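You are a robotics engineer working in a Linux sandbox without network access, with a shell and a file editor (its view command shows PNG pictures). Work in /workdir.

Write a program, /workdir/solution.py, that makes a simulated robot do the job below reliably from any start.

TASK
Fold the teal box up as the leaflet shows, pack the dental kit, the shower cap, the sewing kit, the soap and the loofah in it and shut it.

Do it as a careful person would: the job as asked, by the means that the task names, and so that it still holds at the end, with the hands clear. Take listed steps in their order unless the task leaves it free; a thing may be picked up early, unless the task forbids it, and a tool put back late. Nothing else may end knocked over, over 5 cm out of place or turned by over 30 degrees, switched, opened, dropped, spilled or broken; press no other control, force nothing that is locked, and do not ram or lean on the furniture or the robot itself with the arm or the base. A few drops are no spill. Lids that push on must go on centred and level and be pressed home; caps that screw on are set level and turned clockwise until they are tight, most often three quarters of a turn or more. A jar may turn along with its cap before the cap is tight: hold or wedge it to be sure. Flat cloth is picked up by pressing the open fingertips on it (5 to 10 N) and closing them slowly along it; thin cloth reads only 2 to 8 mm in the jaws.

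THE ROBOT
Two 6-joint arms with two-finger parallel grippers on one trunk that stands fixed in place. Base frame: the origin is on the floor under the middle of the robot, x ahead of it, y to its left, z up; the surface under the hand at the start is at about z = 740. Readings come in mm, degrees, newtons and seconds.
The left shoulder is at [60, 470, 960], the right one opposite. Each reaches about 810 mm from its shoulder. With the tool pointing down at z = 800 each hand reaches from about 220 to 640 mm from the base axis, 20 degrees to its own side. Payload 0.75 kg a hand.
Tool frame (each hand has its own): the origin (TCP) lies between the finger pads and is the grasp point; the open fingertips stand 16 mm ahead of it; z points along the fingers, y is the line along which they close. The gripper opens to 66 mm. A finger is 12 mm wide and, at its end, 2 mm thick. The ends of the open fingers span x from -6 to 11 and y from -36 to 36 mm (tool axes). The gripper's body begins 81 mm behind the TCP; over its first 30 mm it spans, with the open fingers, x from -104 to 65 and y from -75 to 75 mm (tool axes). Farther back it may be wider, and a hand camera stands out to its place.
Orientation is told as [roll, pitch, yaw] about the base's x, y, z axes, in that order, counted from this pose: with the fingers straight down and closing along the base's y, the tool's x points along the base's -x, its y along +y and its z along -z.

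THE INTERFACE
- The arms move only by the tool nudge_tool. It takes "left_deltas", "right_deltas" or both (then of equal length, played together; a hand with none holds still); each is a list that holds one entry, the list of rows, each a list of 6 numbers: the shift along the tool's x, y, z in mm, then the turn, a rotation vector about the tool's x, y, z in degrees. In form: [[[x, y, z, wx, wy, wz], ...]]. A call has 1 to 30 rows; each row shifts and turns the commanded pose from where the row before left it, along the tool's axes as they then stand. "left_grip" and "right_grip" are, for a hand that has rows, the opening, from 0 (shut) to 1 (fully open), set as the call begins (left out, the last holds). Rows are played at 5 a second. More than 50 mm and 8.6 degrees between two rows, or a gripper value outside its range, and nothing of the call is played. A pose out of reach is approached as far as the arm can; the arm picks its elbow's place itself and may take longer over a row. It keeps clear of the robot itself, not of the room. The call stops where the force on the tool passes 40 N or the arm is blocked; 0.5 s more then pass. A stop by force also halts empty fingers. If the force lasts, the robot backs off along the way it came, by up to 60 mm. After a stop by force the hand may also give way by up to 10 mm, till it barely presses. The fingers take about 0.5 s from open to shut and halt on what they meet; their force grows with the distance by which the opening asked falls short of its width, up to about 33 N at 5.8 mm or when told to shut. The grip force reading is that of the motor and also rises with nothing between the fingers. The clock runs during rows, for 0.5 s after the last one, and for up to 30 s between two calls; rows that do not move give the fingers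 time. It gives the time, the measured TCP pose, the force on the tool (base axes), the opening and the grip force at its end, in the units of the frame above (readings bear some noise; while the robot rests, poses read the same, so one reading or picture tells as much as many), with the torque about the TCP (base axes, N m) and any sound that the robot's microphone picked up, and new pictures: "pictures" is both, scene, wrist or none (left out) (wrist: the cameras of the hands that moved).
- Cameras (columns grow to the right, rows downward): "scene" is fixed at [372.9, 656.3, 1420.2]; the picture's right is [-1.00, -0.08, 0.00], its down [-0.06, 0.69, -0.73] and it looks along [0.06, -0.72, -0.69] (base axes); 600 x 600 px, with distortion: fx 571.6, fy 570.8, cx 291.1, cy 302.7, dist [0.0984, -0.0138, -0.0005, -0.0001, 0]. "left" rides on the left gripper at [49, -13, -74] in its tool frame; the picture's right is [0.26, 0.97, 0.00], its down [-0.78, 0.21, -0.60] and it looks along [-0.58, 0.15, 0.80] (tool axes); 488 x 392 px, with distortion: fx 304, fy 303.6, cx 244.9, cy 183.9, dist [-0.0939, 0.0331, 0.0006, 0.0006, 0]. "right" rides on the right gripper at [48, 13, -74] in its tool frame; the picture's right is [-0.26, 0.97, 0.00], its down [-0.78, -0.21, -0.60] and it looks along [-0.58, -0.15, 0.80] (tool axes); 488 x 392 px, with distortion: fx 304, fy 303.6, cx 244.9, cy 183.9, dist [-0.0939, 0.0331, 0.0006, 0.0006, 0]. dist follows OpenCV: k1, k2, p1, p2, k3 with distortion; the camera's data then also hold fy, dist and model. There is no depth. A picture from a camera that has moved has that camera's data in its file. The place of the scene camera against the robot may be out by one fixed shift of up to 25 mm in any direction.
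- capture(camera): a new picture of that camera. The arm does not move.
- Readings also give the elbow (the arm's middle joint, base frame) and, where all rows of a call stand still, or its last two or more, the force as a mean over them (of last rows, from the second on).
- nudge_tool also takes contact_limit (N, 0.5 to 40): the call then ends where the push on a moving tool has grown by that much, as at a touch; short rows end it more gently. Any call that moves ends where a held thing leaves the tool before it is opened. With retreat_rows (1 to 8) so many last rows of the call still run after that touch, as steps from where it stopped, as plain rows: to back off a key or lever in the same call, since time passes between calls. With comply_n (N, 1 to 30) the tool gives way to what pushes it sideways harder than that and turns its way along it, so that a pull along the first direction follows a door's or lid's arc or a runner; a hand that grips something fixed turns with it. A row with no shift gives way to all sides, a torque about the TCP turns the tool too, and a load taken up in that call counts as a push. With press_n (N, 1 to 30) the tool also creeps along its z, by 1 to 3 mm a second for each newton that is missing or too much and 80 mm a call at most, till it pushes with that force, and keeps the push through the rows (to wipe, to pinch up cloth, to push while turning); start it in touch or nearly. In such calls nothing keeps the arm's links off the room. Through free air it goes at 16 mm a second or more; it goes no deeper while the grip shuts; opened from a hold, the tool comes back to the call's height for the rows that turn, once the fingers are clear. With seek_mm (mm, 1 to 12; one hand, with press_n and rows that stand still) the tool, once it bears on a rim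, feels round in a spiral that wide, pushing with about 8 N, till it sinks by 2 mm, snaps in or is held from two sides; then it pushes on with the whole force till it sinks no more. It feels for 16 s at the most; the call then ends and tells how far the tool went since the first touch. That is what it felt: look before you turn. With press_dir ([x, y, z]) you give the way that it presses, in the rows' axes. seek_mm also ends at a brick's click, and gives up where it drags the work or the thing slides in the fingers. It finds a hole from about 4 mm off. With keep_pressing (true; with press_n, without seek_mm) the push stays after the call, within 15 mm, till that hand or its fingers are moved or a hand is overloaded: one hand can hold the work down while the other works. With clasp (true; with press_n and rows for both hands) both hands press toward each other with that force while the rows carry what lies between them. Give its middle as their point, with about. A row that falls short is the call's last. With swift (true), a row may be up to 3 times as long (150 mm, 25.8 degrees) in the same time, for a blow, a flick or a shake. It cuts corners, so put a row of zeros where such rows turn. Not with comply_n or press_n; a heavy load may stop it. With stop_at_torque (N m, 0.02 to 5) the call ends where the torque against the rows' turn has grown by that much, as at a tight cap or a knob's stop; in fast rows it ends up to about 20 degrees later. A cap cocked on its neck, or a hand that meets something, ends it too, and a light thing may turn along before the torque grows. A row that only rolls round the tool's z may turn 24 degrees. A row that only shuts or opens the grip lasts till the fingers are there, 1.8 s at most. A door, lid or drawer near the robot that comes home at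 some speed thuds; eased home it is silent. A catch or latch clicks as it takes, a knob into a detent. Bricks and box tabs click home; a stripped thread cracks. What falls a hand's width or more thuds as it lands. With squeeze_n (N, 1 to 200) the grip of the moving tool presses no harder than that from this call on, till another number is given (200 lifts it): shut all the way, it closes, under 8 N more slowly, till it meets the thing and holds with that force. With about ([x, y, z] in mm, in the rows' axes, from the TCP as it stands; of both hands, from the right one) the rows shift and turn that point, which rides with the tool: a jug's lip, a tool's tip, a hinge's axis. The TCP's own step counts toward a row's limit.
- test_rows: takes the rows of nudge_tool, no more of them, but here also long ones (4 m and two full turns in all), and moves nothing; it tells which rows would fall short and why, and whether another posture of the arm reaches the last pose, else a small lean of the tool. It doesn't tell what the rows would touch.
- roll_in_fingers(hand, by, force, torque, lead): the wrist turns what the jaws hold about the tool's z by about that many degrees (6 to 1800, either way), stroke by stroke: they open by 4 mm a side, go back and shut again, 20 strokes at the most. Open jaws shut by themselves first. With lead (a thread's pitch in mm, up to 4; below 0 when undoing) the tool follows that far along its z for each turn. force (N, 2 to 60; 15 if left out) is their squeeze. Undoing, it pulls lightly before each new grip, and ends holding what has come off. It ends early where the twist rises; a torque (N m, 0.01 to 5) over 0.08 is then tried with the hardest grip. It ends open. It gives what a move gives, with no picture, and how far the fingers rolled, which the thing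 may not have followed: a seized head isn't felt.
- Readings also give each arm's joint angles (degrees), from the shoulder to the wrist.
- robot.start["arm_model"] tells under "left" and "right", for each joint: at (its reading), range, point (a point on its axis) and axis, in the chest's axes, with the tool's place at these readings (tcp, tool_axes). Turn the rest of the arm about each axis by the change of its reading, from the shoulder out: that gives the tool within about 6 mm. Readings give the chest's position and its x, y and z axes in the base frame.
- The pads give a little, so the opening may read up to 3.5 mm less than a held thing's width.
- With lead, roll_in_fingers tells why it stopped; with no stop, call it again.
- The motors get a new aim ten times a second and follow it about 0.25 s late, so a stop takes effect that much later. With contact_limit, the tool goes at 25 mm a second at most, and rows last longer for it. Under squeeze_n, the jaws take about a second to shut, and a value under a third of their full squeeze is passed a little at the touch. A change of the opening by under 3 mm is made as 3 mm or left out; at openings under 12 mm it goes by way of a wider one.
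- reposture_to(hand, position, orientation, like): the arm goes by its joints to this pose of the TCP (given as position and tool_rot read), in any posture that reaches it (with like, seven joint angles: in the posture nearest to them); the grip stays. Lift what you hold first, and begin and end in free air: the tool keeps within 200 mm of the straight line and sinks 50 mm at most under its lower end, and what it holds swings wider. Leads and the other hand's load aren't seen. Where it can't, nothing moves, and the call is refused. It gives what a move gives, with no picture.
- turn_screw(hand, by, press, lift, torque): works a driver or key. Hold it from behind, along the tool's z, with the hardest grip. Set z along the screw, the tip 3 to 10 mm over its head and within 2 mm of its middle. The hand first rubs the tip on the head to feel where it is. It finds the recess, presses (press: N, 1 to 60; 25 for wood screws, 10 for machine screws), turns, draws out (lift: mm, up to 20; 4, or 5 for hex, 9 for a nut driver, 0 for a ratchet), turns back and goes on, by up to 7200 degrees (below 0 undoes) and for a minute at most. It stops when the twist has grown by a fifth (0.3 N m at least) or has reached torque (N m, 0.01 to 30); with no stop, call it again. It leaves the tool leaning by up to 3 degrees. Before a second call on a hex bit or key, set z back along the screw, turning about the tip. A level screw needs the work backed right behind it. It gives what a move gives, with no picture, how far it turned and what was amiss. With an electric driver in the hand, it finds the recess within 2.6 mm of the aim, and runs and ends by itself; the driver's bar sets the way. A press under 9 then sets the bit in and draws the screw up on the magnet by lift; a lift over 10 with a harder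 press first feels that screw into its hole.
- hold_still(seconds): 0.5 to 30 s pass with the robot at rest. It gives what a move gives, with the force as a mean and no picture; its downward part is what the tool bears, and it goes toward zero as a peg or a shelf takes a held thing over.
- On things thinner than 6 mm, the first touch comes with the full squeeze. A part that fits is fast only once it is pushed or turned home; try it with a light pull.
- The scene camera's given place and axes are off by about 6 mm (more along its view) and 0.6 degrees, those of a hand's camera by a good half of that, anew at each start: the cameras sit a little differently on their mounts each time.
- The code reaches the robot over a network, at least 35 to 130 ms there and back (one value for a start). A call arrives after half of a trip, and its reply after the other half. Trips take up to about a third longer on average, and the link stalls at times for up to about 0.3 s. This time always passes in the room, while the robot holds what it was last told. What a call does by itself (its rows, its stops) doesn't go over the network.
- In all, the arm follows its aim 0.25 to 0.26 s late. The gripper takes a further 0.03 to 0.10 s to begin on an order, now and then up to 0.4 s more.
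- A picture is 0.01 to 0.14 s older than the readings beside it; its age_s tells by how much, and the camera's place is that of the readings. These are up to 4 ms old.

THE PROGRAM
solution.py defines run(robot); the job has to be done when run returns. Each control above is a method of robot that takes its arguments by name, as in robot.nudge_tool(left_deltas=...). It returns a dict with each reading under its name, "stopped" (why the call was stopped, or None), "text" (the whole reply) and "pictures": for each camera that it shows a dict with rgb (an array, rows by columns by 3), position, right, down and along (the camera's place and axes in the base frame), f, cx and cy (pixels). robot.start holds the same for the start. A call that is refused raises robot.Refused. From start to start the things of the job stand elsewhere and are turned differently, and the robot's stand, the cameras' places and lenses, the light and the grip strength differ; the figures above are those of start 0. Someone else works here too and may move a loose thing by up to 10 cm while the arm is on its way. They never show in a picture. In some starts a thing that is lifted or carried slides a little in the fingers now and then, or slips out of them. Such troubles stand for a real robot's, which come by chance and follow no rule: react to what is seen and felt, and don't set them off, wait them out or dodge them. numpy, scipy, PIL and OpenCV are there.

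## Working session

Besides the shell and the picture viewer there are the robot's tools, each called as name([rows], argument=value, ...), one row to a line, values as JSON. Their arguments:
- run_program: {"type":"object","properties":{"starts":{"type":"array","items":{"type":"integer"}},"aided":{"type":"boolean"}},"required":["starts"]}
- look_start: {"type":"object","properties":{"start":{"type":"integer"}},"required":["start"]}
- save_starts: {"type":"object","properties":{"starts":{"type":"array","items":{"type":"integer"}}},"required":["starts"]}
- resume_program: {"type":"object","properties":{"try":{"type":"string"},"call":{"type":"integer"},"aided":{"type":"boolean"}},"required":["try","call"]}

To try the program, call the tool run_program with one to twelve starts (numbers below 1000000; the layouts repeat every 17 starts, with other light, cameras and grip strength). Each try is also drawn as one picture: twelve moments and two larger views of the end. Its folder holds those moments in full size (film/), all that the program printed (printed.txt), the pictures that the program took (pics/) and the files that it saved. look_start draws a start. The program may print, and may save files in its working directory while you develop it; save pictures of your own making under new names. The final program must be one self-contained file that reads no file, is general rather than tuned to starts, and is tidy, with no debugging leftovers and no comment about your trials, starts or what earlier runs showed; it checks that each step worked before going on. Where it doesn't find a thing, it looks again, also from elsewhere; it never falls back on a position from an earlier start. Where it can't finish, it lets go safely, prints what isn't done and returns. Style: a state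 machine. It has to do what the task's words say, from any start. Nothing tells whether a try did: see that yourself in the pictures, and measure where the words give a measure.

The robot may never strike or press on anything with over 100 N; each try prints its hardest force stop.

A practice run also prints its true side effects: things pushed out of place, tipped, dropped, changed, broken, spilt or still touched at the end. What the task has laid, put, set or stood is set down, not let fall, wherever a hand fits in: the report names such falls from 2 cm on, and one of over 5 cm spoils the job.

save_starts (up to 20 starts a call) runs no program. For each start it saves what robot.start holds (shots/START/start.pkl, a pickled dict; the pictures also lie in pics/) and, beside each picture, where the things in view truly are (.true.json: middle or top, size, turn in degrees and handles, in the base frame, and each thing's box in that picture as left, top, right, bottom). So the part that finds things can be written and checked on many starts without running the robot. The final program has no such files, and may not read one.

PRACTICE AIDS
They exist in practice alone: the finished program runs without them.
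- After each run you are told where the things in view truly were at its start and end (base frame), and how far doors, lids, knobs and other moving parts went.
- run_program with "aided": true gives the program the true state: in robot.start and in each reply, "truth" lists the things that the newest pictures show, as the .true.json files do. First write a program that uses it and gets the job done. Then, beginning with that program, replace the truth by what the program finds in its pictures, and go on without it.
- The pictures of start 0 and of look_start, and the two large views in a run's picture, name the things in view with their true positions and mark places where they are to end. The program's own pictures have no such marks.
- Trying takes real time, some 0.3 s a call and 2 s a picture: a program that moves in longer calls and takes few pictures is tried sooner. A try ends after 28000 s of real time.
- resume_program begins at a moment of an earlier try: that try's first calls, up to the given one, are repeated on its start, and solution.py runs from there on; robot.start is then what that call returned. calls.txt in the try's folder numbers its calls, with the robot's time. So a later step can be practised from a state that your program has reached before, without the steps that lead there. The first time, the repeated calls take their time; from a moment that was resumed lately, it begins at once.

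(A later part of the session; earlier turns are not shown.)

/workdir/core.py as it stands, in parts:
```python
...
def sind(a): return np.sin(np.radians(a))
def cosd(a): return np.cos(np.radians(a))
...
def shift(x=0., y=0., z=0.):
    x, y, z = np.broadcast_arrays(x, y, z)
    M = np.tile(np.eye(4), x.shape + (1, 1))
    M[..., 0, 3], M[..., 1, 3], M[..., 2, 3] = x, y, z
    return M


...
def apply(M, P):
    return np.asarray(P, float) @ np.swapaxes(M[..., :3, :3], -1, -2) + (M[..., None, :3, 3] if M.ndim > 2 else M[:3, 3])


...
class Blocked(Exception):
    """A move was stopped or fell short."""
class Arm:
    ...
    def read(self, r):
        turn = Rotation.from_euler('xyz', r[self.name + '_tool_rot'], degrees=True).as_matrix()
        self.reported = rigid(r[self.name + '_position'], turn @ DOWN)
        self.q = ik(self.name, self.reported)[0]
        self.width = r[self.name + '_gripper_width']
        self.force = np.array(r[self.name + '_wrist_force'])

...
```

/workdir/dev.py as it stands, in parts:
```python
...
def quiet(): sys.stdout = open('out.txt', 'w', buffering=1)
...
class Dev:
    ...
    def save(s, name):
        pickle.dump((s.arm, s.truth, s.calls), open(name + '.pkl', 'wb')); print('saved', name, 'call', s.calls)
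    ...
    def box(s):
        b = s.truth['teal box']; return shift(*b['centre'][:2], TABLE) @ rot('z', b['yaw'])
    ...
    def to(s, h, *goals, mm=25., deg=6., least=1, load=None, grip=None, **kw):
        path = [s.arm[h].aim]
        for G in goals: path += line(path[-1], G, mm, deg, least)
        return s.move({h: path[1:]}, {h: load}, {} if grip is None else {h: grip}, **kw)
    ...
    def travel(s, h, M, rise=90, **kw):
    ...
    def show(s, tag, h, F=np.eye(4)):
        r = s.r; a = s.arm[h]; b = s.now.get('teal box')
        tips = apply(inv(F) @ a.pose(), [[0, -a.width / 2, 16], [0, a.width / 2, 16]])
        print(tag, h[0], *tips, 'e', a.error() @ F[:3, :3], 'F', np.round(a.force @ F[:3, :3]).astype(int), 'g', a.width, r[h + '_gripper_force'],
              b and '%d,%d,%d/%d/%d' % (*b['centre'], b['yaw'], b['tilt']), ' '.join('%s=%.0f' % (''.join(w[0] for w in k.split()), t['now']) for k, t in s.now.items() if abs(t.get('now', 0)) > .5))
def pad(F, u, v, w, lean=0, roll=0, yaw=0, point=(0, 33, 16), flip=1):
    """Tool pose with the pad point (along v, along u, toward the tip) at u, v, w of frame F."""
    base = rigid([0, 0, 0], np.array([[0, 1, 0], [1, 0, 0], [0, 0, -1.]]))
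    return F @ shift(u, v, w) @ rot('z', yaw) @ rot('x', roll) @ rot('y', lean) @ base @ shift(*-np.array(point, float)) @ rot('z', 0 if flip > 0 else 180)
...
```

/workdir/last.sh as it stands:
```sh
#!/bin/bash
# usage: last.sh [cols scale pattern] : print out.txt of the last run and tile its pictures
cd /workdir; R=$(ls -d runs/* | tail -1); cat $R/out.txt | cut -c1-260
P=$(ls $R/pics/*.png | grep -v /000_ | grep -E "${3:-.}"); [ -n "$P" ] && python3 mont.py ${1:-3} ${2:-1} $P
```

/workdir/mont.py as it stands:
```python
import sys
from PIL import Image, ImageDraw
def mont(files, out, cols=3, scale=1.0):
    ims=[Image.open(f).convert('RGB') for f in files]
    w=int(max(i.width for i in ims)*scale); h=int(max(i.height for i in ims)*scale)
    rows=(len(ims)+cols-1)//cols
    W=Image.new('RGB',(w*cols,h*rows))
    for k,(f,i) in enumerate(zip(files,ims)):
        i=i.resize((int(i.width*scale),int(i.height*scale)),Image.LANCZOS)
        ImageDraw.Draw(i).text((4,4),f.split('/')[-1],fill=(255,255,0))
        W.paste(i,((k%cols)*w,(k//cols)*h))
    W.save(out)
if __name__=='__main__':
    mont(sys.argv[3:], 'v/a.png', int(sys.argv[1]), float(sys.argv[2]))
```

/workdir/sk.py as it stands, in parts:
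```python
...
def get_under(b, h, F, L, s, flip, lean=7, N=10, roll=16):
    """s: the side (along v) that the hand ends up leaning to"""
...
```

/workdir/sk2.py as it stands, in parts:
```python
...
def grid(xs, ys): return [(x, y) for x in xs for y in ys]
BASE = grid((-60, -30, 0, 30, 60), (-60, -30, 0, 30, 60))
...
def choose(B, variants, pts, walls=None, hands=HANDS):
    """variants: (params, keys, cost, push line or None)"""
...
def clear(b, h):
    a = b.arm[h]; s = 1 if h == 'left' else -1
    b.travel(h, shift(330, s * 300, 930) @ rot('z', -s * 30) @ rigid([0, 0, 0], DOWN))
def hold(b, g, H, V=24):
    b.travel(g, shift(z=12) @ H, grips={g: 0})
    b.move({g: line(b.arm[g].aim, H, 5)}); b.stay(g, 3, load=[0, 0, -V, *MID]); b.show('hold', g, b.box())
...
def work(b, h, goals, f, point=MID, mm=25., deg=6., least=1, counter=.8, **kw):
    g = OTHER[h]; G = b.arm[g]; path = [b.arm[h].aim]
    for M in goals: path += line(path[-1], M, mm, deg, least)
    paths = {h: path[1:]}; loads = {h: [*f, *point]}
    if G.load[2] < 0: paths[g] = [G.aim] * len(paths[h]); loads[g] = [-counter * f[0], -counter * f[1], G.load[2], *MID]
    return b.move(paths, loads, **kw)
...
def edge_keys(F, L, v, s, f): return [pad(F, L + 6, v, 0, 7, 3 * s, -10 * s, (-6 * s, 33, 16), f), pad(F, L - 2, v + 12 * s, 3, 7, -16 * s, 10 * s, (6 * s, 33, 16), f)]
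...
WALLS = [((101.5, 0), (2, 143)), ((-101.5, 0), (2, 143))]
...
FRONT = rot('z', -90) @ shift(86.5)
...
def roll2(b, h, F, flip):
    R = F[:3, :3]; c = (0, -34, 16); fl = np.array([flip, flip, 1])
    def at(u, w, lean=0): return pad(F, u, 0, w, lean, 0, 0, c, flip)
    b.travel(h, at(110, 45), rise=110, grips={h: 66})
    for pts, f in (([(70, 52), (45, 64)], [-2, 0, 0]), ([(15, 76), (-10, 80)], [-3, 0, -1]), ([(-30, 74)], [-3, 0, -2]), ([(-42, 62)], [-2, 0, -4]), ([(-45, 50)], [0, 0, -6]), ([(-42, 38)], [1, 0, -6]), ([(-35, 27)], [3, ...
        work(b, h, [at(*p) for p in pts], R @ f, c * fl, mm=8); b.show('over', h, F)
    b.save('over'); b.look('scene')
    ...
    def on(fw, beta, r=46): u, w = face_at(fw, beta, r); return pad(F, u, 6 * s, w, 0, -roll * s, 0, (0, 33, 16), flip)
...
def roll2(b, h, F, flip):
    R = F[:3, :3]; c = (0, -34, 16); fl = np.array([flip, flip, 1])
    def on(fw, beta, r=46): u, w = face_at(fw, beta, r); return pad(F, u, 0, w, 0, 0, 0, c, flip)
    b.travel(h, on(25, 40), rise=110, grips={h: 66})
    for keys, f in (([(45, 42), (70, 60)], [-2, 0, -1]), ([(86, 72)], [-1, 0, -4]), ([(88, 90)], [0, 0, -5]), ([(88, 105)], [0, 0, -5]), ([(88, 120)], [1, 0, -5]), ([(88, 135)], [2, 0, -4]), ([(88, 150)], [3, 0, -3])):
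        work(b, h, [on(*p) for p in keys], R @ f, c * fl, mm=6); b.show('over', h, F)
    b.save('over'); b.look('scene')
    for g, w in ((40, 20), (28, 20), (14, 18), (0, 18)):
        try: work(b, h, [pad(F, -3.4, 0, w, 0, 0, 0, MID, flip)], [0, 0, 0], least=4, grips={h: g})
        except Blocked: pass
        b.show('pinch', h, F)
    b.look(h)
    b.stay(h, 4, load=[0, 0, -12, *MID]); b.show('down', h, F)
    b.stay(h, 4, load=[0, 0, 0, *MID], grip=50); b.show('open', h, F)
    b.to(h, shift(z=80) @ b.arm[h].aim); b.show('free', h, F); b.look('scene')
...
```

resume_program(try="runs/040_start7", call=136, aided=true)

```text
start 7: the program crashed; ended at 360 s after 18 calls; force stops 0; side effects: welcome lid is still touched; picture: runs/044_start7/film.png
truly, at the start (base frame, mm): teal box middle [379.0, 50.0, 741.0], turned 11.0 degrees; dental kit middle [334.0, -379.0, 758.0], turned 101.0 degrees; teal box inside top [379.0, 52.0, 743.0], turned 11.0 degrees; shower cap middle [424.0, -411.0, 758.0], turned 101.0 degrees; sewing kit middle [406.0, -317.0, 756.0], turned 101.0 degrees; soap middle [510.0, -395.0, 757.0], turned 101.0 degrees; loofah middle [492.0, -300.0, 759.0], turned 101.0 degrees; teal box left front ear middle [277.0, -85.0, 741.0], turned to -0.0 degrees (shut 90.0, open 0.0); teal box left side middle [255.0, 25.0, 741.0], turned to 0.0 degrees (shut 90.0, open 0.0); teal box front wall middle [402.0, -60.0, 741.0], turned to -0.0 degrees (shut 90.0, open 0.0); teal box wall top middle [407.0, -88.0, 741.0], turned to -0.0 degrees (shut 90.0, open 0.0); teal box inner wall middle [413.0, -116.0, 741.0], turned to -0.0 degrees (shut 90.0, open 0.0); teal box left back ear middle [233.0, 135.0, 741.0], turned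 to 0.0 degrees (shut 90.0, open 0.0); teal box back wall middle [357.0, 160.0, 741.0], turned to -0.0 degrees (shut 90.0, open 0.0); teal box right front ear middle [526.0, -35.0, 741.0], turned to -0.0 degrees (shut 90.0, open 0.0); teal box right side middle [504.0, 75.0, 741.0], turned to 0.0 degrees (shut 90.0, open 0.0)
truly, at the end (base frame, mm): teal box middle [395.0, 46.0, 742.0], turned 6.0 degrees; dental kit middle [334.0, -379.0, 758.0], turned 101.0 degrees; teal box inside top [395.0, 48.0, 743.0], turned 6.0 degrees; shower cap middle [424.0, -411.0, 758.0], turned 101.0 degrees; sewing kit middle [406.0, -317.0, 756.0], turned 101.0 degrees; soap middle [510.0, -395.0, 757.0], turned 101.0 degrees; loofah middle [492.0, -300.0, 759.0], turned 101.0 degrees; teal box back wall middle [384.0, 158.0, 742.0], turned to 0.0 degrees (shut 90.0, open 0.0); teal box lid middle [374.0, 265.0, 741.0], turned to 0.1 degrees (shut 90.0, open 0.0); teal box inner wall middle [411.0, -111.0, 766.0], turned to 8.3 degrees (shut 90.0, open 0.0); teal box right back ear middle [461.0, 144.0, 768.0], turned to 75.9 degrees (shut 90.0, open 0.0); teal box left back ear middle [308.0, 128.0, 771.0], turned to 76.0 degrees (shut 90.0, open 0.0); teal box wall top middle [409.0, -93.0, 744.0], turned to 44.6 degrees (shut 90.0, open 0.0); teal box right lid wing middle [490.0, 279.0, 742.0], turned to 0.1 degrees (shut 90.0, open 0.0); teal box front wall middle [406.0, -65.0, 742.0], turned to -0.5 degrees (shut 90.0, open 0.0); teal box right front ear middle [478.0, -37.0, 768.0], turned to 75.0 degrees (shut 90.0, open 0.0)
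truly, parts that move: teal box left front ear turns from 90 (shut) to 0 (open) degrees: -0 at the start, -0 to 74.9 on the way, 74.7 at the end; teal box left side turns from 90 (shut) to 0 (open) degrees: 0 at the start, 0 to 80 on the way, 79.9 at the end; teal box front wall turns from 90 (shut) to 0 (open) degrees: -0 at the start, -0.5 to 13.9 on the way, -0.5 at the end; teal box wall top turns from 90 (shut) to 0 (open) degrees: -0 at the start, -0 to 80.5 on the way, 44.6 at the end; teal box inner wall turns from 90 (shut) to 0 (open) degrees: -0 at the start, -0 to 24.5 on the way, 8.3 at the end; teal box left back ear turns from 90 (shut) to 0 (open) degrees: 0 at the start, 0 to 76.1 on the way, 76 at the end; teal box back wall turns from 90 (shut) to 0 (open) degrees: -0 at the start, -0 to 4.3 on the way, 0 at the end; teal box right front ear turns from 90 (shut) to 0 (open) degrees: -0 at the start, -0 to 75.2 on the way, 75 at the end
Traceback (most recent call last):
  File "solution.py", line 8, in run
    front_pre(b, h, b.box() @ FRONT @ shift(y=10), -1, -1); b.save('pre'); b.look('scene')
    ~~~~~~~~~^^^^^^^^^^^^^^^^^^^^^^^^^^^^^^^^^^^^^^^^^^^^^
  File "/workdir/sk2.py", line 145, in front_pre
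    if b.truth['front wall']['now'] < 20: raise Blocked('flat')
                                          ^^^^^^^^^^^^^^^^^^^^^
core.Blocked: flat
```

```bash
cd /workdir && ./last.sh 4 .8 | grep -v -E "arrive|twist|^at|^back|^held" | sed 's/ [lr]be=7[56]//g' | tail -n +8
```

```text
pre r [103.4  -2.   31. ] [39.7  5.7 46.8] e [ 6.8  4.5 -3.8] F [ 8 -2 -5] g 66.0 0.2 392,45,742/5/0 iw=7 wt=8 fw=9 rfe=75 lfe=75
pre r [75.7  1.7 40.9] [10.7 12.  45.1] e [1.  7.4 2.8] F [12 -3  4] g 66.0 0.0 395,47,741/6/0 iw=24 wt=38 fw=5 rfe=75 lfe=75
pre r [62.   1.2 42.3] [-3.  12.4 43.2] e [0.1 6.9 4.3] F [12 -4  4] g 66.0 0.0 395,47,742/6/0 iw=24 fw=1 wt=58 rfe=75 lfe=75
rol r [34.9 -0.6 65.4] [-30.1  11.   65.4] e [2.9 5.4 0.8] F [13 -7  1] g 66.0 0.0 395,47,748/6/4 iw=22 bw=4 fw=14 wt=80 rfe=75 lfe=75
rol r [-27.4 -10.1  63.2] [-92.4   1.   63.4] e [-3.5 -4.2 -3.7] F [12 -7  0] g 66.0 0.1 395,46,742/6/0 lfe=75 rfe=75 ls=80 rs=89
rel r [82.4 -4.1 66.5] [17.4  7.6 66.1] e [ 1.2  2.  -2.1] F [-8  7 -3] g 66.0 0.1 395,46,742/6/0 iw=8 wt=45 rfe=75 lfe=75
free r [ 96.1   2.  110. ] [ 30.1   2.  109.7] e [ 1.   2.  -0.1] F [ 6 -8  0] g 66.0 0.1 395,46,742/6/0 iw=8 wt=45 rfe=75
ls: cannot access 'runs/044_start7/pics/*.png': No such file or directory
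```

```bash
cd /workdir
cat >> sk2.py <<'E'
def front_pre(b, h, F, s, flip, roll=16):
    z0, c = get_under(b, h, F, 107.7, s, flip, N=7); R = F[:3, :3]; fl = np.array([flip, flip, 1])
    def at(u, w, lean): return pad(F, u, 12.5 * s, w, lean, -roll * s, 10 * s, c, flip)
    for keys, f in (([(105, 12, 10), (102, 24, 15), (96, 36, 15)], (-5, 0, 0)), ([(84, 40, 8), (74, 38, 5)], (-7, 0, -2))):
        work(b, h, [at(*k) for k in keys], R @ f, c * fl, mm=5, deg=4); b.show('pre', h, F)
    c = (0, 33, 16)
    def at(u, w, lean): return pad(F, u, 6 * s, w, lean, -8 * s, 0, c, flip)
    for keys, f in (([(64, 30, 3), (59, 18, 3)], (-6, 0, -2)),):
        work(b, h, [at(*k) for k in keys], R @ f, c * fl, mm=5, deg=4); b.show('pre', h, F)
    for keys, f in (((28, 40), (-7, 0, 2)), ((55, 70), (-5, 0, 0)), ((85, 95), (-4, 0, -1))):
        work(b, h, [at(57 * cosd(k), 57 * sind(k), 3) for k in keys], R @ f, c * fl, mm=6, deg=4); b.show('rol', h, F)
    work(b, h, [at(30, 52, 0), at(60, 55, 0)], [0, 0, 0], mm=14); b.show('rel', h, F)
    b.to(h, pad(F, 75, 0, 120, 0, 0, 0, (0, 33, 16), flip)); b.show('free', h, F)
    if b.truth['front wall']['now'] < 20: raise Blocked('flat')
E
cat > solution.py <<'E'
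import sys; sys.path.insert(0, '/workdir')
from sk2 import *
def run(robot):
    quiet()
    b = Dev(robot, state=pickle.load(open('/workdir/runs/040_start7/ear-11.pkl', 'rb')))
    var = [((v, s, f), edge_keys(FRONT, 107.7, v, s, f) + [pad(FRONT, -5, v + 6 * s, 55, 3, -8 * s, 0, (0, 33, 16), f), pad(FRONT, -45, 0, 40, 0, 0, 0, (0, -33, 16), f)], 0, (apply(FRONT, [107.7, v, 0]), FRONT[:3, 0])) for s in (1, -1) for v in (-6 * s,) for f in (1, -1)]
    h, (v, s, f), H = choose(b.box(), var, grid((-20, 0, 20), (20, 40)), WALLS, hands=('right',))
    clear(b, h); hold(b, 'left', H, 20)
    front_pre(b, h, b.box() @ FRONT @ shift(y=v), s, f); b.save('pre')
    roll2(b, h, b.box() @ FRONT, f)
E
```

```text
(no output)
```

resume_program(try="runs/040_start7", call=136, aided=true)

```text
start 7: the program ran to its end; ended at 385 s after 37 calls; force stops 0; side effects: welcome is still touched; picture: runs/045_start7/film.png
truly, at the start (base frame, mm): teal box middle [379.0, 50.0, 741.0], turned 11.0 degrees; dental kit middle [334.0, -379.0, 758.0], turned 101.0 degrees; teal box inside top [379.0, 52.0, 743.0], turned 11.0 degrees; shower cap middle [424.0, -411.0, 758.0], turned 101.0 degrees; sewing kit middle [406.0, -317.0, 756.0], turned 101.0 degrees; soap middle [510.0, -395.0, 757.0], turned 101.0 degrees; loofah middle [492.0, -300.0, 759.0], turned 101.0 degrees; teal box left front ear middle [277.0, -85.0, 741.0], turned to -0.0 degrees (shut 90.0, open 0.0); teal box left side middle [255.0, 25.0, 741.0], turned to 0.0 degrees (shut 90.0, open 0.0); teal box front wall middle [402.0, -60.0, 741.0], turned to -0.0 degrees (shut 90.0, open 0.0); teal box wall top middle [407.0, -88.0, 741.0], turned to -0.0 degrees (shut 90.0, open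 0.0); teal box inner wall middle [413.0, -116.0, 741.0], turned to -0.0 degrees (shut 90.0, open 0.0); teal box left back ear middle [233.0, 135.0, 741.0], turned to 0.0 degrees (shut 90.0, open 0.0); teal box back wall middle [357.0, 160.0, 741.0], turned to -0.0 degrees (shut 90.0, open 0.0); teal box right front ear middle [526.0, -35.0, 741.0], turned to -0.0 degrees (shut 90.0, open 0.0); teal box right side middle [504.0, 75.0, 741.0], turned to 0.0 degrees (shut 90.0, open 0.0)
truly, at the end (base frame, mm): teal box middle [393.0, 44.0, 741.0], turned 5.0 degrees; dental kit middle [334.0, -379.0, 758.0], turned 101.0 degrees; teal box inside top [393.0, 46.0, 743.0], turned 5.0 degrees; shower cap middle [424.0, -411.0, 758.0], turned 101.0 degrees; sewing kit middle [406.0, -317.0, 756.0], turned 101.0 degrees; loofah middle [492.0, -300.0, 759.0], turned 101.0 degrees; teal box inner wall middle [402.0, -53.0, 801.0], turned to 67.0 degrees (shut 90.0, open 0.0); teal box back wall middle [383.0, 156.0, 742.0], turned to 0.0 degrees (shut 90.0, open 0.0); teal box wall top middle [403.0, -74.0, 785.0], turned to 31.5 degrees (shut 90.0, open 0.0); teal box right back ear middle [459.0, 141.0, 768.0], turned to 75.9 degrees (shut 90.0, open 0.0); teal box front wall middle [402.0, -58.0, 761.0], turned to 51.0 degrees (shut 90.0, open 0.0); teal box left back ear middle [307.0, 127.0, 771.0], turned to 76.0 degrees (shut 90.0, open 0.0); teal box right front ear middle [473.0, -35.0, 768.0], turned to 85.5 degrees (shut 90.0, open 0.0); teal box left front ear middle [323.0, -51.0, 772.0], turned to 79.3 degrees (shut 90.0, open 0.0); teal box right side middle [495.0, 53.0, 767.0], turned to 87.7 degrees (shut 90.0, open 0.0); teal box left side middle [287.0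, 35.0, 767.0], turned to 79.9 degrees (shut 90.0, open 0.0)
truly, parts that move: teal box left front ear turns from 90 (shut) to 0 (open) degrees: -0 at the start, -0 to 106.8 on the way, 79.3 at the end; teal box left side turns from 90 (shut) to 0 (open) degrees: 0 at the start, 0 to 87.8 on the way, 79.9 at the end; teal box front wall turns from 90 (shut) to 0 (open) degrees: -0 at the start, -0 to 92.9 on the way, 51 at the end; teal box wall top turns from 90 (shut) to 0 (open) degrees: -0 at the start, -0 to 59.7 on the way, 31.5 at the end; teal box inner wall turns from 90 (shut) to 0 (open) degrees: -0 at the start, -0 to 120.6 on the way, 67 at the end; teal box left back ear turns from 90 (shut) to 0 (open) degrees: 0 at the start, 0 to 76.1 on the way, 76 at the end; teal box back wall turns from 90 (shut) to 0 (open) degrees: -0 at the start, -0 to 0.1 on the way, 0 at the end; teal box right front ear turns from 90 (shut) to 0 (open) degrees: -0 at the start, -0 to 106.2 on the way, 85.5 at the end
```

```bash
cd /workdir && ./last.sh 4 .8 | grep -v -E "arrive|twist|^at|^back|^held|^roll|^table|^edge" | sed 's/ [lr]be=7[56]//g'
```

```text
choose right (6, -1, -1) ((0, 40), 90, 35, 0) margin 29
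hold l [ 0.8 40.2  4.4] [ 0.8 40.2  4.4] e [ 0.8  0.3 -1.5] F [-3  4 25] g 0.0 15.9 391,45,741/5/0 rs=89 ls=80 rfe=75 lfe=75
walk r [108.6  -2.6   3.4] [43.8  7.1 11.3] e [1.9 3.4 0.2] F [14 -8  5] g 66.0 0.5 392,45,741/5/0 fw=2 rfe=75 lfe=75 rs=89
pre r [103.8  -2.6  30.3] [40.1  4.8 46. ] e [ 7.2  3.8 -4.5] F [ 8 -3 -5] g 66.0 0.2 392,45,741/5/0 iw=7 wt=8 fw=9 rfe=75 lfe=75 rs=89
pre r [74.4  1.2 39.2] [ 9.4 10.9 45.6] e [-0.3  6.8  3.1] F [12 -4  5] g 66.0 0.0 392,45,741/5/0 iw=22 wt=45 fw=2 rfe=75 lfe=75 rs=89
pre r [57.8 -4.6 18.4] [-8.1 -4.2 22.2] e [-1.1  1.8  0.6] F [13 -7  4] g 66.0 0.0 392,45,741/5/0 fw=8 iw=18 wt=55 rfe=75 lfe=75 rs=89
rol r [48.8 -3.6 35.4] [-17.1  -2.8  38.5] e [ 5.   3.2 -1.3] F [11 -4 -1] g 66.0 0.4 392,45,741/5/0 iw=12 wt=51 fw=27 rfe=76 lfe=75 rs=85
rol r [18.1 -1.2 58.1] [-47.7  -1.4  62.3] e [-1.1  4.8  4.9] F [13 -6  4] g 66.0 0.0 392,45,741/5/0 iw=8 wt=34 fw=69 rfe=85 lfe=83 rs=80
rol r [-5.  -0.9 60.8] [-70.9  -1.3  65. ] e [0.2 5.  4.4] F [14 -8  7] g 66.0 0.1 393,45,741/5/0 iw=8 wt=31 fw=93 rfe=106 lfe=101 rs=80
rel r [60.6 -4.1 52.1] [-5.4 -4.2 51.7] e [ 0.5  1.9 -3.1] F [-10   8  -2] g 66.0 0.1 393,45,741/5/0 iw=8 wt=27 fw=44 lfe=75 rfe=77 rs=80
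free r [ 75.4   1.3 118.1] [  9.4   1.3 117.5] e [ 0.2  1.3 -2.2] F [ 1  0 -5] g 66.0 0.1 393,45,741/5/0 iw=8 wt=27 rs=80 fw=44 ls=75 rfe=77
saved pre call 155
over r [55.5 -0.1 84.3] [-10.3   0.2  84.2] e [-0.5  0.2 -1.5] F [10 -8  1] g 65.8 0.1 393,45,741/5/0 iw=10 wt=34 fw=83 rfe=88 lfe=87 rs=79
over r [33.   0.6 70. ] [-31.5   0.2  69.2] e [ 5.1  0.6 -1.5] F [ 15 -11   8] g 64.5 0.1 393,45,741/5/0 wt=40 iw=29 fw=92 rfe=98 lfe=105 rs=80
over r [26.9  3.5 63.3] [-36.1   2.8  62.7] e [5.4 3.2 7.3] F [ 18 -14  20] g 63.0 0.1 393,46,741/5/0 wt=38 iw=45 fw=92 rfe=98 lfe=107 rs=80
over r [24.8  5.  56.8] [-38.2   4.3  56.9] e [ 2.8  4.6 13.2] F [ 5 -2 27] g 63.0 0.1 393,46,741/5/0 wt=36 iw=58 fw=92 rfe=97 lfe=106 rs=81
over r [25.   6.3 53.3] [-38.    4.2  54.2] e [-0.7  5.1 21.4] F [ 6 -5 31] g 63.0 0.1 393,46,741/5/0 wt=37 iw=62 fw=92 rfe=97 lfe=106 rs=82
over r [28.2  6.1 48.6] [-36.5   4.   50.2] e [-4.9  4.7 27.1] F [ 2 -2 22] g 64.8 0.1 393,46,741/5/0 wt=34 iw=72 fw=91 rfe=96 lfe=104 rs=82
over r [39.9  4.6 28.1] [-26.1   4.3  29.1] e [-3.   4.2 14.3] F [-3  3  6] g 66.0 0.0 393,46,741/5/0 wt=59 fw=88 iw=87 rfe=89 lfe=89 rs=86
saved over call 163
pinch r [12.7 -1.8 22.5] [-27.5  -2.   22.5] e [-4.  -1.9  2.5] F [ 8 -8  3] g 40.2 0.2 393,45,741/5/0 iw=95 fw=88 wt=53 lfe=89 rfe=89 rs=87 ls=87
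pinch r [ 4.5 -2.2 22.4] [-24.   -2.3  22.6] e [-6.3 -2.3  2.5] F [-3  0  3] g 28.5 1.0 393,45,741/5/0 iw=100 fw=88 wt=53 lfe=89 rfe=89 rs=87 ls=87
pinch r [ 1.7 -1.3 21.7] [-14.8  -1.3  21.7] e [-3.2 -1.3  3.7] F [ 3 -3  8] g 16.5 8.4 393,45,741/5/0 iw=112 fw=90 wt=55 lfe=91 rfe=91 rs=87 ls=87
pinch r [ 0.3  0.8 20.9] [-7.9  0.8 20.8] e [-0.5  0.9  2.8] F [ 6 -3  7] g 8.2 21.5 394,46,741/6/0 iw=121 fw=90 wt=59 lfe=90 rfe=90 rs=88 ls=88
down r [ 0.1  1.  20.6] [-8.1  1.  20.6] e [-0.6  1.   2.6] F [ 5 -4 22] g 8.2 20.8 394,46,741/6/0 iw=120 fw=90 wt=60 lfe=90 rs=88 ls=88
open r [19.3 -3.2  8.5] [-31.5  -3.3   8.2] e [-2.8 -3.1 -9.6] F [-5  3 -2] g 50.8 0.9 394,46,741/6/0 fw=87 iw=101 wt=45 lfe=89 rs=88 ls=88
free r [21.2 -0.9 93.1] [-29.3  -0.5  92.9] e [-0.8 -0.6 -5. ] F [-1  0 -4] g 50.5 0.0 393,44,741/5/0 iw=67 wt=32 fw=51 lfe=79 rs=88 ls=80
```

```bash
cd /workdir
python3 - <<'E'
s=open('/workdir/sk2.py').read()
s=s.replace("""    for keys, f in (([(64, 30, 3), (59, 18, 3)], (-6, 0, -2)),):""","""    for keys, f in (([(55, 38, 0), (34, 36, 0)], (-6, 0, -2)), ([(62, 30, 3), (60, 18, 3)], (-2, 0, -1))):""")
s=s.replace("((85, 95), (-4, 0, -1))","((80, 86), (-4, 0, -1))")
s=s.replace("""b.travel(h, on(25, 40), rise=110, grips={h: 66})
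    for keys, f in (([(45, 42), (70, 60)], [-2, 0, -1]), ([(86, 72)], [-1, 0, -4]), ([(88, 90)], [0, 0, -5]), ([(88, 105)], [0, 0, -5]), ([(88, 120)], [1, 0, -5]), ([(88, 135)], [2, 0, -4]), ([(88, 150)], [3, 0, -3])):""","""b.travel(h, on(25, 60, 35), rise=110, grips={h: 66})
    for keys, f in (([(45, 62, 30), (65, 70, 30)], [-2, 0, -1]), ([(82, 78, 35)], [-1, 0, -3]), ([(84, 92, 42)], [0, 0, -4]), ([(84, 108)], [0, 0, -5]), ([(85, 123)], [1, 0, -5]), ([(86, 138)], [2, 0, -4]), ([(88, 150)], [3, 0, -3])):""")
s=s.replace("for g, w in ((40, 20), (28, 20), (14, 18), (0, 18)):","for g, w in ((40, 20), (28, 20), (18, 18), (11, 16), (0, 14)):")
open('/workdir/sk2.py','w').write(s)
E
```

```text
(no output)
```

resume_program(try="runs/040_start7", call=136, aided=true)

```text
start 7: the program crashed; ended at 362 s after 20 calls; force stops 0; side effects: welcome is still touched; picture: runs/046_start7/film.png
truly, at the start (base frame, mm): teal box middle [379.0, 50.0, 741.0], turned 11.0 degrees; dental kit middle [334.0, -379.0, 758.0], turned 101.0 degrees; teal box inside top [379.0, 52.0, 743.0], turned 11.0 degrees; shower cap middle [424.0, -411.0, 758.0], turned 101.0 degrees; sewing kit middle [406.0, -317.0, 756.0], turned 101.0 degrees; soap middle [510.0, -395.0, 757.0], turned 101.0 degrees; loofah middle [492.0, -300.0, 759.0], turned 101.0 degrees; teal box left front ear middle [277.0, -85.0, 741.0], turned to -0.0 degrees (shut 90.0, open 0.0); teal box left side middle [255.0, 25.0, 741.0], turned to 0.0 degrees (shut 90.0, open 0.0); teal box front wall middle [402.0, -60.0, 741.0], turned to -0.0 degrees (shut 90.0, open 0.0); teal box wall top middle [407.0, -88.0, 741.0], turned to -0.0 degrees (shut 90.0, open 0.0); teal box inner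 wall middle [413.0, -116.0, 741.0], turned to -0.0 degrees (shut 90.0, open 0.0); teal box left back ear middle [233.0, 135.0, 741.0], turned to 0.0 degrees (shut 90.0, open 0.0); teal box back wall middle [357.0, 160.0, 741.0], turned to -0.0 degrees (shut 90.0, open 0.0); teal box right front ear middle [526.0, -35.0, 741.0], turned to -0.0 degrees (shut 90.0, open 0.0); teal box right side middle [504.0, 75.0, 741.0], turned to 0.0 degrees (shut 90.0, open 0.0)
truly, at the end (base frame, mm): teal box middle [392.0, 45.0, 741.0], turned 5.0 degrees; dental kit middle [334.0, -379.0, 758.0], turned 101.0 degrees; teal box inside top [392.0, 47.0, 743.0], turned 5.0 degrees; shower cap middle [424.0, -411.0, 758.0], turned 101.0 degrees; sewing kit middle [406.0, -317.0, 756.0], turned 101.0 degrees; loofah middle [492.0, -300.0, 759.0], turned 101.0 degrees; teal box back wall middle [382.0, 157.0, 741.0], turned to 0.0 degrees (shut 90.0, open 0.0); teal box right back ear middle [458.0, 141.0, 768.0], turned to 76.0 degrees (shut 90.0, open 0.0); teal box left back ear middle [306.0, 128.0, 771.0], turned to 76.1 degrees (shut 90.0, open 0.0); teal box inner wall middle [405.0, -107.0, 770.0], turned to 6.9 degrees (shut 90.0, open 0.0); teal box right side middle [494.0, 54.0, 767.0], turned to 88.6 degrees (shut 90.0, open 0.0); teal box left side middle [287.0, 36.0, 767.0], turned to 80.0 degrees (shut 90.0, open 0.0); teal box wall top middle [404.0, -94.0, 745.0], turned to 55.7 degrees (shut 90.0, open 0.0); teal box right front ear middle [473.0, -39.0, 768.0], turned to 75.1 degrees (shut 90.0, open 0.0); teal box front wall middle [402.0, -67.0, 742.0], turned to 0.4 degrees (shut 90.0, open 0.0); teal box left front ear middle [322.0, -52.0, 772.0], turned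 to 74.9 degrees (shut 90.0, open 0.0)
truly, parts that move: teal box left front ear turns from 90 (shut) to 0 (open) degrees: -0 at the start, -0 to 77.8 on the way, 74.9 at the end; teal box left side turns from 90 (shut) to 0 (open) degrees: 0 at the start, 0 to 80 on the way, 80 at the end; teal box front wall turns from 90 (shut) to 0 (open) degrees: -0 at the start, -0 to 12.6 on the way, 0.4 at the end; teal box wall top turns from 90 (shut) to 0 (open) degrees: -0 at the start, -0 to 109.6 on the way, 55.7 at the end; teal box inner wall turns from 90 (shut) to 0 (open) degrees: -0 at the start, -0 to 21.3 on the way, 6.9 at the end; teal box left back ear turns from 90 (shut) to 0 (open) degrees: 0 at the start, 0 to 76.1 on the way, 76.1 at the end; teal box back wall turns from 90 (shut) to 0 (open) degrees: -0 at the start, -0 to -0 on the way, 0 at the end; teal box right front ear turns from 90 (shut) to 0 (open) degrees: -0 at the start, -0 to 75.2 on the way, 75.1 at the end
Traceback (most recent call last):
  File "solution.py", line 9, in run
    front_pre(b, h, b.box() @ FRONT @ shift(y=v), s, f); b.save('pre')
    ~~~~~~~~~^^^^^^^^^^^^^^^^^^^^^^^^^^^^^^^^^^^^^^^^^^
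  File "/workdir/sk2.py", line 159, in front_pre
    if b.truth['front wall']['now'] < 20: raise Blocked('flat')
                                          ^^^^^^^^^^^^^^^^^^^^^
core.Blocked: flat
```

```bash
cd /workdir && ./last.sh 4 .8 | grep -v -E "arrive|twist|^at|^back|^held|^roll|^table|^edge" | sed 's/ [lr]be=7[56]//g' | tail -n +5
```

```text
pre r [70.9 -3.6 37.3] [ 5.9  5.9 43.5] e [-3.8  2.1  1.1] F [10 -3  2] g 66.0 0.0 392,45,741/5/0 iw=21 wt=38 fw=11 rfe=75 lfe=75 rs=89
pre r [31.2 -5.5 36.2] [-34.8  -5.4  37.1] e [-2.6  0.6  0.7] F [12 -7  2] g 66.0 0.1 392,45,741/5/0 iw=17 fw=7 wt=110 lfe=78 rfe=75 rs=89
pre r [55.  -3.1 20.8] [-10.8  -3.4  25.2] e [-4.7  2.8  3.2] F [2 0 3] g 66.0 0.1 392,45,741/5/0 iw=10 wt=79 rfe=75 lfe=75 rs=89
rol r [39.5 -3.4 38.6] [-26.3  -4.1  42.7] e [-4.   2.3  2.3] F [ 5  0 -4] g 66.0 0.1 392,45,741/5/0 iw=12 fw=13 wt=97 rfe=75 lfe=75 rs=89
rol r [  7.6 -11.8  55.8] [-58.3 -13.7  60.1] e [-11.6  -6.5   2.6] F [10 -6  2] g 66.0 0.0 392,45,741/5/0 lfe=75 rfe=75 iw=7 wt=56 rs=89
rol r [ -4.5 -11.2  57.6] [-70.4 -12.7  61.9] e [-8.2 -5.7  1.2] F [10 -7  0] g 66.0 0.1 392,45,741/5/0 lfe=75 rfe=75 rs=89 iw=7 wt=56
rel r [61.8 -4.6 52.6] [-4.2 -4.8 52.1] e [ 1.7  1.4 -2.6] F [-8  9 -4] g 66.0 0.0 392,45,741/5/0 iw=7 wt=56 rfe=75 lfe=75 rs=89
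free r [ 77.1   0.7 117.5] [ 11.1   0.7 117. ] e [ 2.   0.7 -2.7] F [ 1  0 -4] g 66.0 0.0 392,45,741/5/0 iw=7 rs=89 ls=80 wt=56 rfe=75
ls: cannot access 'runs/046_start7/pics/*.png': No such file or directory
```

```bash
cd /workdir && python3 - <<'E'
s=open('/workdir/sk2.py').read()
s=s.replace("""([(62, 30, 3), (60, 18, 3)], (-2, 0, -1))):""","""([(64, 30, 10), (64, 12, 20)], (0, 0, 0)), ([(58, 4, 22)], (-5, 0, -1))):""")
s=s.replace("""    for keys, f in (((28, 40), (-7, 0, 2)), ((55, 70), (-5, 0, 0)), ((80, 86), (-4, 0, -1))):
        work(b, h, [at(57 * cosd(k), 57 * sind(k), 3) for k in keys], R @ f, c * fl, mm=6, deg=4); b.show('rol', h, F)
    work(b, h, [at(30, 52, 0), at(60, 55, 0)], [0, 0, 0], mm=14); b.show('rel', h, F)""","""    for keys, f in (([(54, 8, 22), (52, 15, 22)], (-7, 0, 3)), ([(46, 25, 20), (36, 33, 15)], (-6, 0, 2)), ([(20, 38, 8), (5, 40, 5)], (-6, 0, 0))):
        work(b, h, [at(*k) for k in keys], R @ f, c * fl, mm=5, deg=4); b.show('rol', h, F)
    work(b, h, [at(30, 40, 0), at(55, 45, 0)], [0, 0, 0], mm=14); b.show('rel', h, F)""")
s=s.replace("b.to(h, pad(F, 75, 0, 120, 0, 0, 0, (0, 33, 16), flip)); b.show('free', h, F)\n    if b.truth['front wall']['now'] < 20","b.to(h, pad(F, 60, 0, 120, 0, 0, 0, (0, 33, 16), flip)); b.show('free', h, F)\n    if b.truth['front wall']['now'] < 20")
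open('/workdir/sk2.py','w').write(s)
E
```

```text
(no output)
```

resume_program(try="runs/040_start7", call=136, aided=true)

```text
start 7: the program crashed; ended at 377 s after 28 calls; force stops 1, the hardest at 47 N; side effects: welcome is still touched; welcome inner is still touched; picture: runs/047_start7/film.png
truly, at the start (base frame, mm): teal box middle [379.0, 50.0, 741.0], turned 11.0 degrees; dental kit middle [334.0, -379.0, 758.0], turned 101.0 degrees; teal box inside top [379.0, 52.0, 743.0], turned 11.0 degrees; shower cap middle [424.0, -411.0, 758.0], turned 101.0 degrees; sewing kit middle [406.0, -317.0, 756.0], turned 101.0 degrees; soap middle [510.0, -395.0, 757.0], turned 101.0 degrees; loofah middle [492.0, -300.0, 759.0], turned 101.0 degrees; teal box left front ear middle [277.0, -85.0, 741.0], turned to -0.0 degrees (shut 90.0, open 0.0); teal box left side middle [255.0, 25.0, 741.0], turned to 0.0 degrees (shut 90.0, open 0.0); teal box front wall middle [402.0, -60.0, 741.0], turned to -0.0 degrees (shut 90.0, open 0.0); teal box wall top middle [407.0, -88.0, 741.0], turned to -0.0 degrees (shut 90.0, open 0.0); teal box inner wall middle [413.0, -116.0, 741.0], turned to -0.0 degrees (shut 90.0, open 0.0); teal box left back ear middle [233.0, 135.0, 741.0], turned to 0.0 degrees (shut 90.0, open 0.0); teal box back wall middle [357.0, 160.0, 741.0], turned to -0.0 degrees (shut 90.0, open 0.0); teal box right front ear middle [526.0, -35.0, 741.0], turned to -0.0 degrees (shut 90.0, open 0.0); teal box right side middle [504.0, 75.0, 741.0], turned to 0.0 degrees (shut 90.0, open 0.0)
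truly, at the end (base frame, mm): teal box middle [394.0, 46.0, 741.0], turned 6.0 degrees; dental kit middle [334.0, -379.0, 758.0], turned 101.0 degrees; teal box inside top [394.0, 48.0, 743.0], turned 6.0 degrees; sewing kit middle [406.0, -317.0, 756.0], turned 101.0 degrees; teal box wall top middle [403.0, -36.0, 793.0], turned to 73.3 degrees (shut 90.0, open 0.0); teal box inner wall middle [400.0, -8.0, 795.0], turned to 14.0 degrees (shut 90.0, open 0.0); teal box front wall middle [403.0, -40.0, 767.0], turned to 90.7 degrees (shut 90.0, open 0.0); teal box back wall middle [383.0, 158.0, 742.0], turned to 0.1 degrees (shut 90.0, open 0.0); teal box right back ear middle [461.0, 143.0, 769.0], turned to 76.0 degrees (shut 90.0, open 0.0); teal box left back ear middle [310.0, 128.0, 769.0], turned to 76.1 degrees (shut 90.0, open 0.0); teal box left front ear middle [325.0, -32.0, 769.0], turned to 114.2 degrees (shut 90.0, open 0.0); teal box right side middle [497.0, 56.0, 767.0], turned to 86.0 degrees (shut 90.0, open 0.0); teal box left side middle [291.0, 36.0, 767.0], turned to 85.4 degrees (shut 90.0, open 0.0); teal box lid middle [372.0, 264.0, 742.0], turned to -0.1 degrees (shut 90.0, open 0.0); teal box right lid wing middle [488.0, 279.0, 742.0], turned to 0.1 degrees (shut 90.0, open 0.0); teal box left lid wing middle [256.0, 256.0, 742.0], turned to 0.1 degrees (shut 90.0, open 0.0)
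truly, parts that move: teal box left front ear turns from 90 (shut) to 0 (open) degrees: -0 at the start, -0 to 123.5 on the way, 114.2 at the end; teal box left side turns from 90 (shut) to 0 (open) degrees: 0 at the start, 0 to 85.4 on the way, 85.4 at the end; teal box front wall turns from 90 (shut) to 0 (open) degrees: -0 at the start, -0 to 92.9 on the way, 90.7 at the end; teal box wall top turns from 90 (shut) to 0 (open) degrees: -0 at the start, -0 to 107.7 on the way, 73.3 at the end; teal box inner wall turns from 90 (shut) to 0 (open) degrees: -0 at the start, -0 to 23 on the way, 14 at the end; teal box left back ear turns from 90 (shut) to 0 (open) degrees: 0 at the start, 0 to 76.1 on the way, 76.1 at the end; teal box back wall turns from 90 (shut) to 0 (open) degrees: -0 at the start, -0 to 0.1 on the way, 0.1 at the end; teal box right front ear turns from 90 (shut) to 0 (open) degrees: -0 at the start, -0 to 113.9 on the way, 105.3 at the end
Traceback (most recent call last):
  File "solution.py", line 10, in run
    roll2(b, h, b.box() @ FRONT, f)
    ~~~~~^^^^^^^^^^^^^^^^^^^^^^^^^^
  File "/workdir/sk2.py", line 126, in roll2
    work(b, h, [on(*p) for p in keys], R @ f, c * fl, mm=6); b.show('over', h, F)
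    ~~~~^^^^^^^^^^^^^^^^^^^^^^^^^^^^^^^^^^^^^^^^^^^^^^^^^^^
  File "/workdir/sk2.py", line 44, in work
    return b.move(paths, loads, **kw)
           ~~~~~~^^^^^^^^^^^^^^^^^^^^
  File "/workdir/dev.py", line 55, in move
    raise Blocked(r['stopped'])
core.Blocked: stopped in row 3 (right hand): the force on the tool passed its limit at 47 N (the readings are from after the stop); the commanded pose is now the measured one
```

```bash
cd /workdir && ./last.sh 4 .8 | grep -v -E "arrive|twist|^at|^back|^held|^roll|^table|^edge" | sed 's/ [lr]be=7[56]//g' | tail -n +6
```

```text
pre r [32.  -5.6 35.9] [-34.   -5.4  36.6] e [-1.9  0.5  0.3] F [12 -6  3] g 66.0 0.2 392,45,741/5/0 iw=18 fw=7 wt=108 lfe=77 rfe=75 rs=89
pre r [66.1 -4.8  9.6] [ 3.7 -7.8 31.2] e [ 1.7  1.3 -2.7] F [-7  7 -4] g 66.0 0.2 392,45,741/5/0 iw=9 wt=54 lfe=75 rfe=75 rs=89
pre r [55.8 -6.5  4.5] [-5.4 -9.8 29.1] e [-2.2 -0.4  0.5] F [1 2 3] g 66.0 0.1 392,45,741/5/0 iw=9 wt=59 lfe=75 rfe=75 rs=89
rol r [53.7 -7.5 11.5] [-7.7 -9.6 35.7] e [ 1.4 -0.6 -3.6] F [ 8 -3 -7] g 66.0 0.5 392,45,741/5/0 iw=9 fw=8 wt=62 lfe=75 rfe=75 rs=89
rol r [43.4 -3.2 33.6] [-20.5  -3.7  50. ] e [7.2 3.8 0.4] F [ 21 -12   6] g 66.0 0.2 394,46,741/6/0 iw=9 wt=62 fw=34 lfe=75 rfe=77 rs=84
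rol r [ 3.8 -1.1 43.2] [-61.9  -1.5  49.8] e [-1.   4.9  3.6] F [14 -6  2] g 66.0 0.0 394,46,741/6/0 iw=9 wt=49 fw=86 rfe=93 lfe=98 rs=80
rel r [57.3 -3.4 41.6] [-8.7 -3.5 41. ] e [ 2.2  2.7 -3.7] F [-9  8 -4] g 66.0 0.1 394,46,741/6/0 iw=9 wt=49 fw=41 lfe=75 rfe=75 rs=80
free r [ 62.1   1.2 115.6] [ -3.9   1.3 114.8] e [ 1.9  1.3 -4.8] F [ 7 -7 -1] g 66.0 0.1 394,46,741/6/0 iw=9 wt=49 fw=41 rs=80 ls=75 rfe=75
saved pre call 157
over r [68.6  0.4 69.9] [ 2.8  0.7 69.6] e [ 0.2  0.7 -0.3] F [ 9 -7  1] g 65.8 0.1 394,46,741/6/0 wt=64 iw=9 fw=68 rfe=84 lfe=82 rs=78
over r [43.7  1.  64. ] [-21.8   1.1  63.8] e [ 2.1  1.2 -1.6] F [11 -8  4] g 65.5 0.1 394,46,741/6/0 wt=66 iw=9 fw=88 rfe=106 lfe=113 rs=80
over r [36.5  1.7 61.2] [-26.9   1.3  60.4] e [7.  1.7 4.1] F [ 17 -14  15] g 63.5 0.0 394,46,741/6/0 wt=66 iw=13 fw=93 rfe=113 lfe=121 rs=83
over r [30.   6.7 58.3] [-32.8   5.9  58.7] e [ 4.7  6.2 14.3] F [12 -9 24] g 62.8 0.1 394,46,741/6/0 wt=66 iw=18 fw=93 rfe=114 lfe=123 rs=84
over r [29.8  7.7 55.3] [-32.7   6.5  56.4] e [ 1.7  6.9 23.7] F [ 8 -4 37] g 62.5 0.0 394,46,741/6/0 wt=66 iw=23 fw=92 rfe=114 lfe=124 rs=85
   >> stopped in row 3 (right hand): the force on the tool passed its limit at 47 N (the readings are from after the stop); the commanded pose is now the measured one
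ls: cannot access 'runs/047_start7/pics/*.png': No such file or directory
```

```bash
cd /workdir
python3 - <<'E'
s=open('/workdir/sk2.py').read()
a=s.index("    b.travel(h, on(25, 60, 35)"); z=s.index("        work(b, h, [on(*p) for p in keys]", a)
s=s[:a]+"""    b.travel(h, on(25, 60), rise=110, grips={h: 66})
    for keys, f in (([(45, 60), (62, 70)], [-1.5, 0, -1]), ([(74, 80)], [-1, 0, -2]), ([(76, 92)], [0, 0, -3]), ([(77, 104)], [0, 0, -4]), ([(79, 120, 45)], [1, 0, -5]), ([(83, 135, 44)], [2, 0, -4]), ([(86, 150, 43)], [3, 0, -3])):
"""+s[z:]
s=s.replace("[(20, 38, 8), (5, 40, 5)], (-6, 0, 0)","[(20, 38, 8), (6, 40, 5)], (-6, 0, 0)")
open('/workdir/sk2.py','w').write(s)
E
```

```text
(no output)
```

resume_program(try="runs/040_start7", call=136, aided=true)

```text
start 7: the program ran to its end; ended at 399 s after 40 calls; force stops 0; side effects: welcome is still touched; picture: runs/048_start7/film.png
truly, at the start (base frame, mm): teal box middle [379.0, 50.0, 741.0], turned 11.0 degrees; dental kit middle [334.0, -379.0, 758.0], turned 101.0 degrees; teal box inside top [379.0, 52.0, 743.0], turned 11.0 degrees; shower cap middle [424.0, -411.0, 758.0], turned 101.0 degrees; sewing kit middle [406.0, -317.0, 756.0], turned 101.0 degrees; soap middle [510.0, -395.0, 757.0], turned 101.0 degrees; loofah middle [492.0, -300.0, 759.0], turned 101.0 degrees; teal box left front ear middle [277.0, -85.0, 741.0], turned to -0.0 degrees (shut 90.0, open 0.0); teal box left side middle [255.0, 25.0, 741.0], turned to 0.0 degrees (shut 90.0, open 0.0); teal box front wall middle [402.0, -60.0, 741.0], turned to -0.0 degrees (shut 90.0, open 0.0); teal box wall top middle [407.0, -88.0, 741.0], turned to -0.0 degrees (shut 90.0, open 0.0); teal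 box inner wall middle [413.0, -116.0, 741.0], turned to -0.0 degrees (shut 90.0, open 0.0); teal box left back ear middle [233.0, 135.0, 741.0], turned to 0.0 degrees (shut 90.0, open 0.0); teal box back wall middle [357.0, 160.0, 741.0], turned to -0.0 degrees (shut 90.0, open 0.0); teal box right front ear middle [526.0, -35.0, 741.0], turned to -0.0 degrees (shut 90.0, open 0.0); teal box right side middle [504.0, 75.0, 741.0], turned to 0.0 degrees (shut 90.0, open 0.0)
truly, at the end (base frame, mm): teal box middle [396.0, 48.0, 741.0], turned 6.0 degrees; dental kit middle [334.0, -379.0, 758.0], turned 101.0 degrees; teal box inside top [396.0, 49.0, 743.0], turned 6.0 degrees; shower cap middle [424.0, -411.0, 758.0], turned 101.0 degrees; sewing kit middle [406.0, -317.0, 756.0], turned 101.0 degrees; soap middle [510.0, -395.0, 757.0], turned 101.0 degrees; loofah middle [492.0, -300.0, 759.0], turned 101.0 degrees; teal box wall top middle [405.0, -35.0, 794.0], turned to 69.7 degrees (shut 90.0, open 0.0); teal box back wall middle [384.0, 159.0, 741.0], turned to -0.0 degrees (shut 90.0, open 0.0); teal box right back ear middle [460.0, 145.0, 767.0], turned to 75.9 degrees (shut 90.0, open 0.0); teal box left back ear middle [312.0, 129.0, 768.0], turned to 76.1 degrees (shut 90.0, open 0.0); teal box inner wall middle [405.0, -31.0, 770.0], turned to 108.5 degrees (shut 90.0, open 0.0); teal box front wall middle [405.0, -38.0, 767.0], turned to 89.8 degrees (shut 90.0, open 0.0); teal box right side middle [497.0, 59.0, 767.0], turned to 89.3 degrees (shut 90.0, open 0.0); teal box left side middle [294.0, 37.0, 767.0], turned to 88.3 degrees (shut 90.0, open 0.0); teal box left front ear middle [332.0, -43.0, 768.0], turned to 89.6 degrees (shut 90.0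, open 0.0)
truly, parts that move: teal box left front ear turns from 90 (shut) to 0 (open) degrees: -0 at the start, -0 to 120.2 on the way, 89.6 at the end; teal box left side turns from 90 (shut) to 0 (open) degrees: 0 at the start, 0 to 92 on the way, 88.3 at the end; teal box front wall turns from 90 (shut) to 0 (open) degrees: -0 at the start, -0 to 90.9 on the way, 89.8 at the end; teal box wall top turns from 90 (shut) to 0 (open) degrees: -0 at the start, -0 to 102.4 on the way, 69.7 at the end; teal box inner wall turns from 90 (shut) to 0 (open) degrees: -0 at the start, -0 to 109.4 on the way, 108.5 at the end; teal box left back ear turns from 90 (shut) to 0 (open) degrees: 0 at the start, 0 to 76.1 on the way, 76.1 at the end; teal box back wall turns from 90 (shut) to 0 (open) degrees: -0 at the start, -0 to 0.1 on the way, -0 at the end; teal box right front ear turns from 90 (shut) to 0 (open) degrees: -0 at the start, -0 to 107.9 on the way, 89.6 at the end
```

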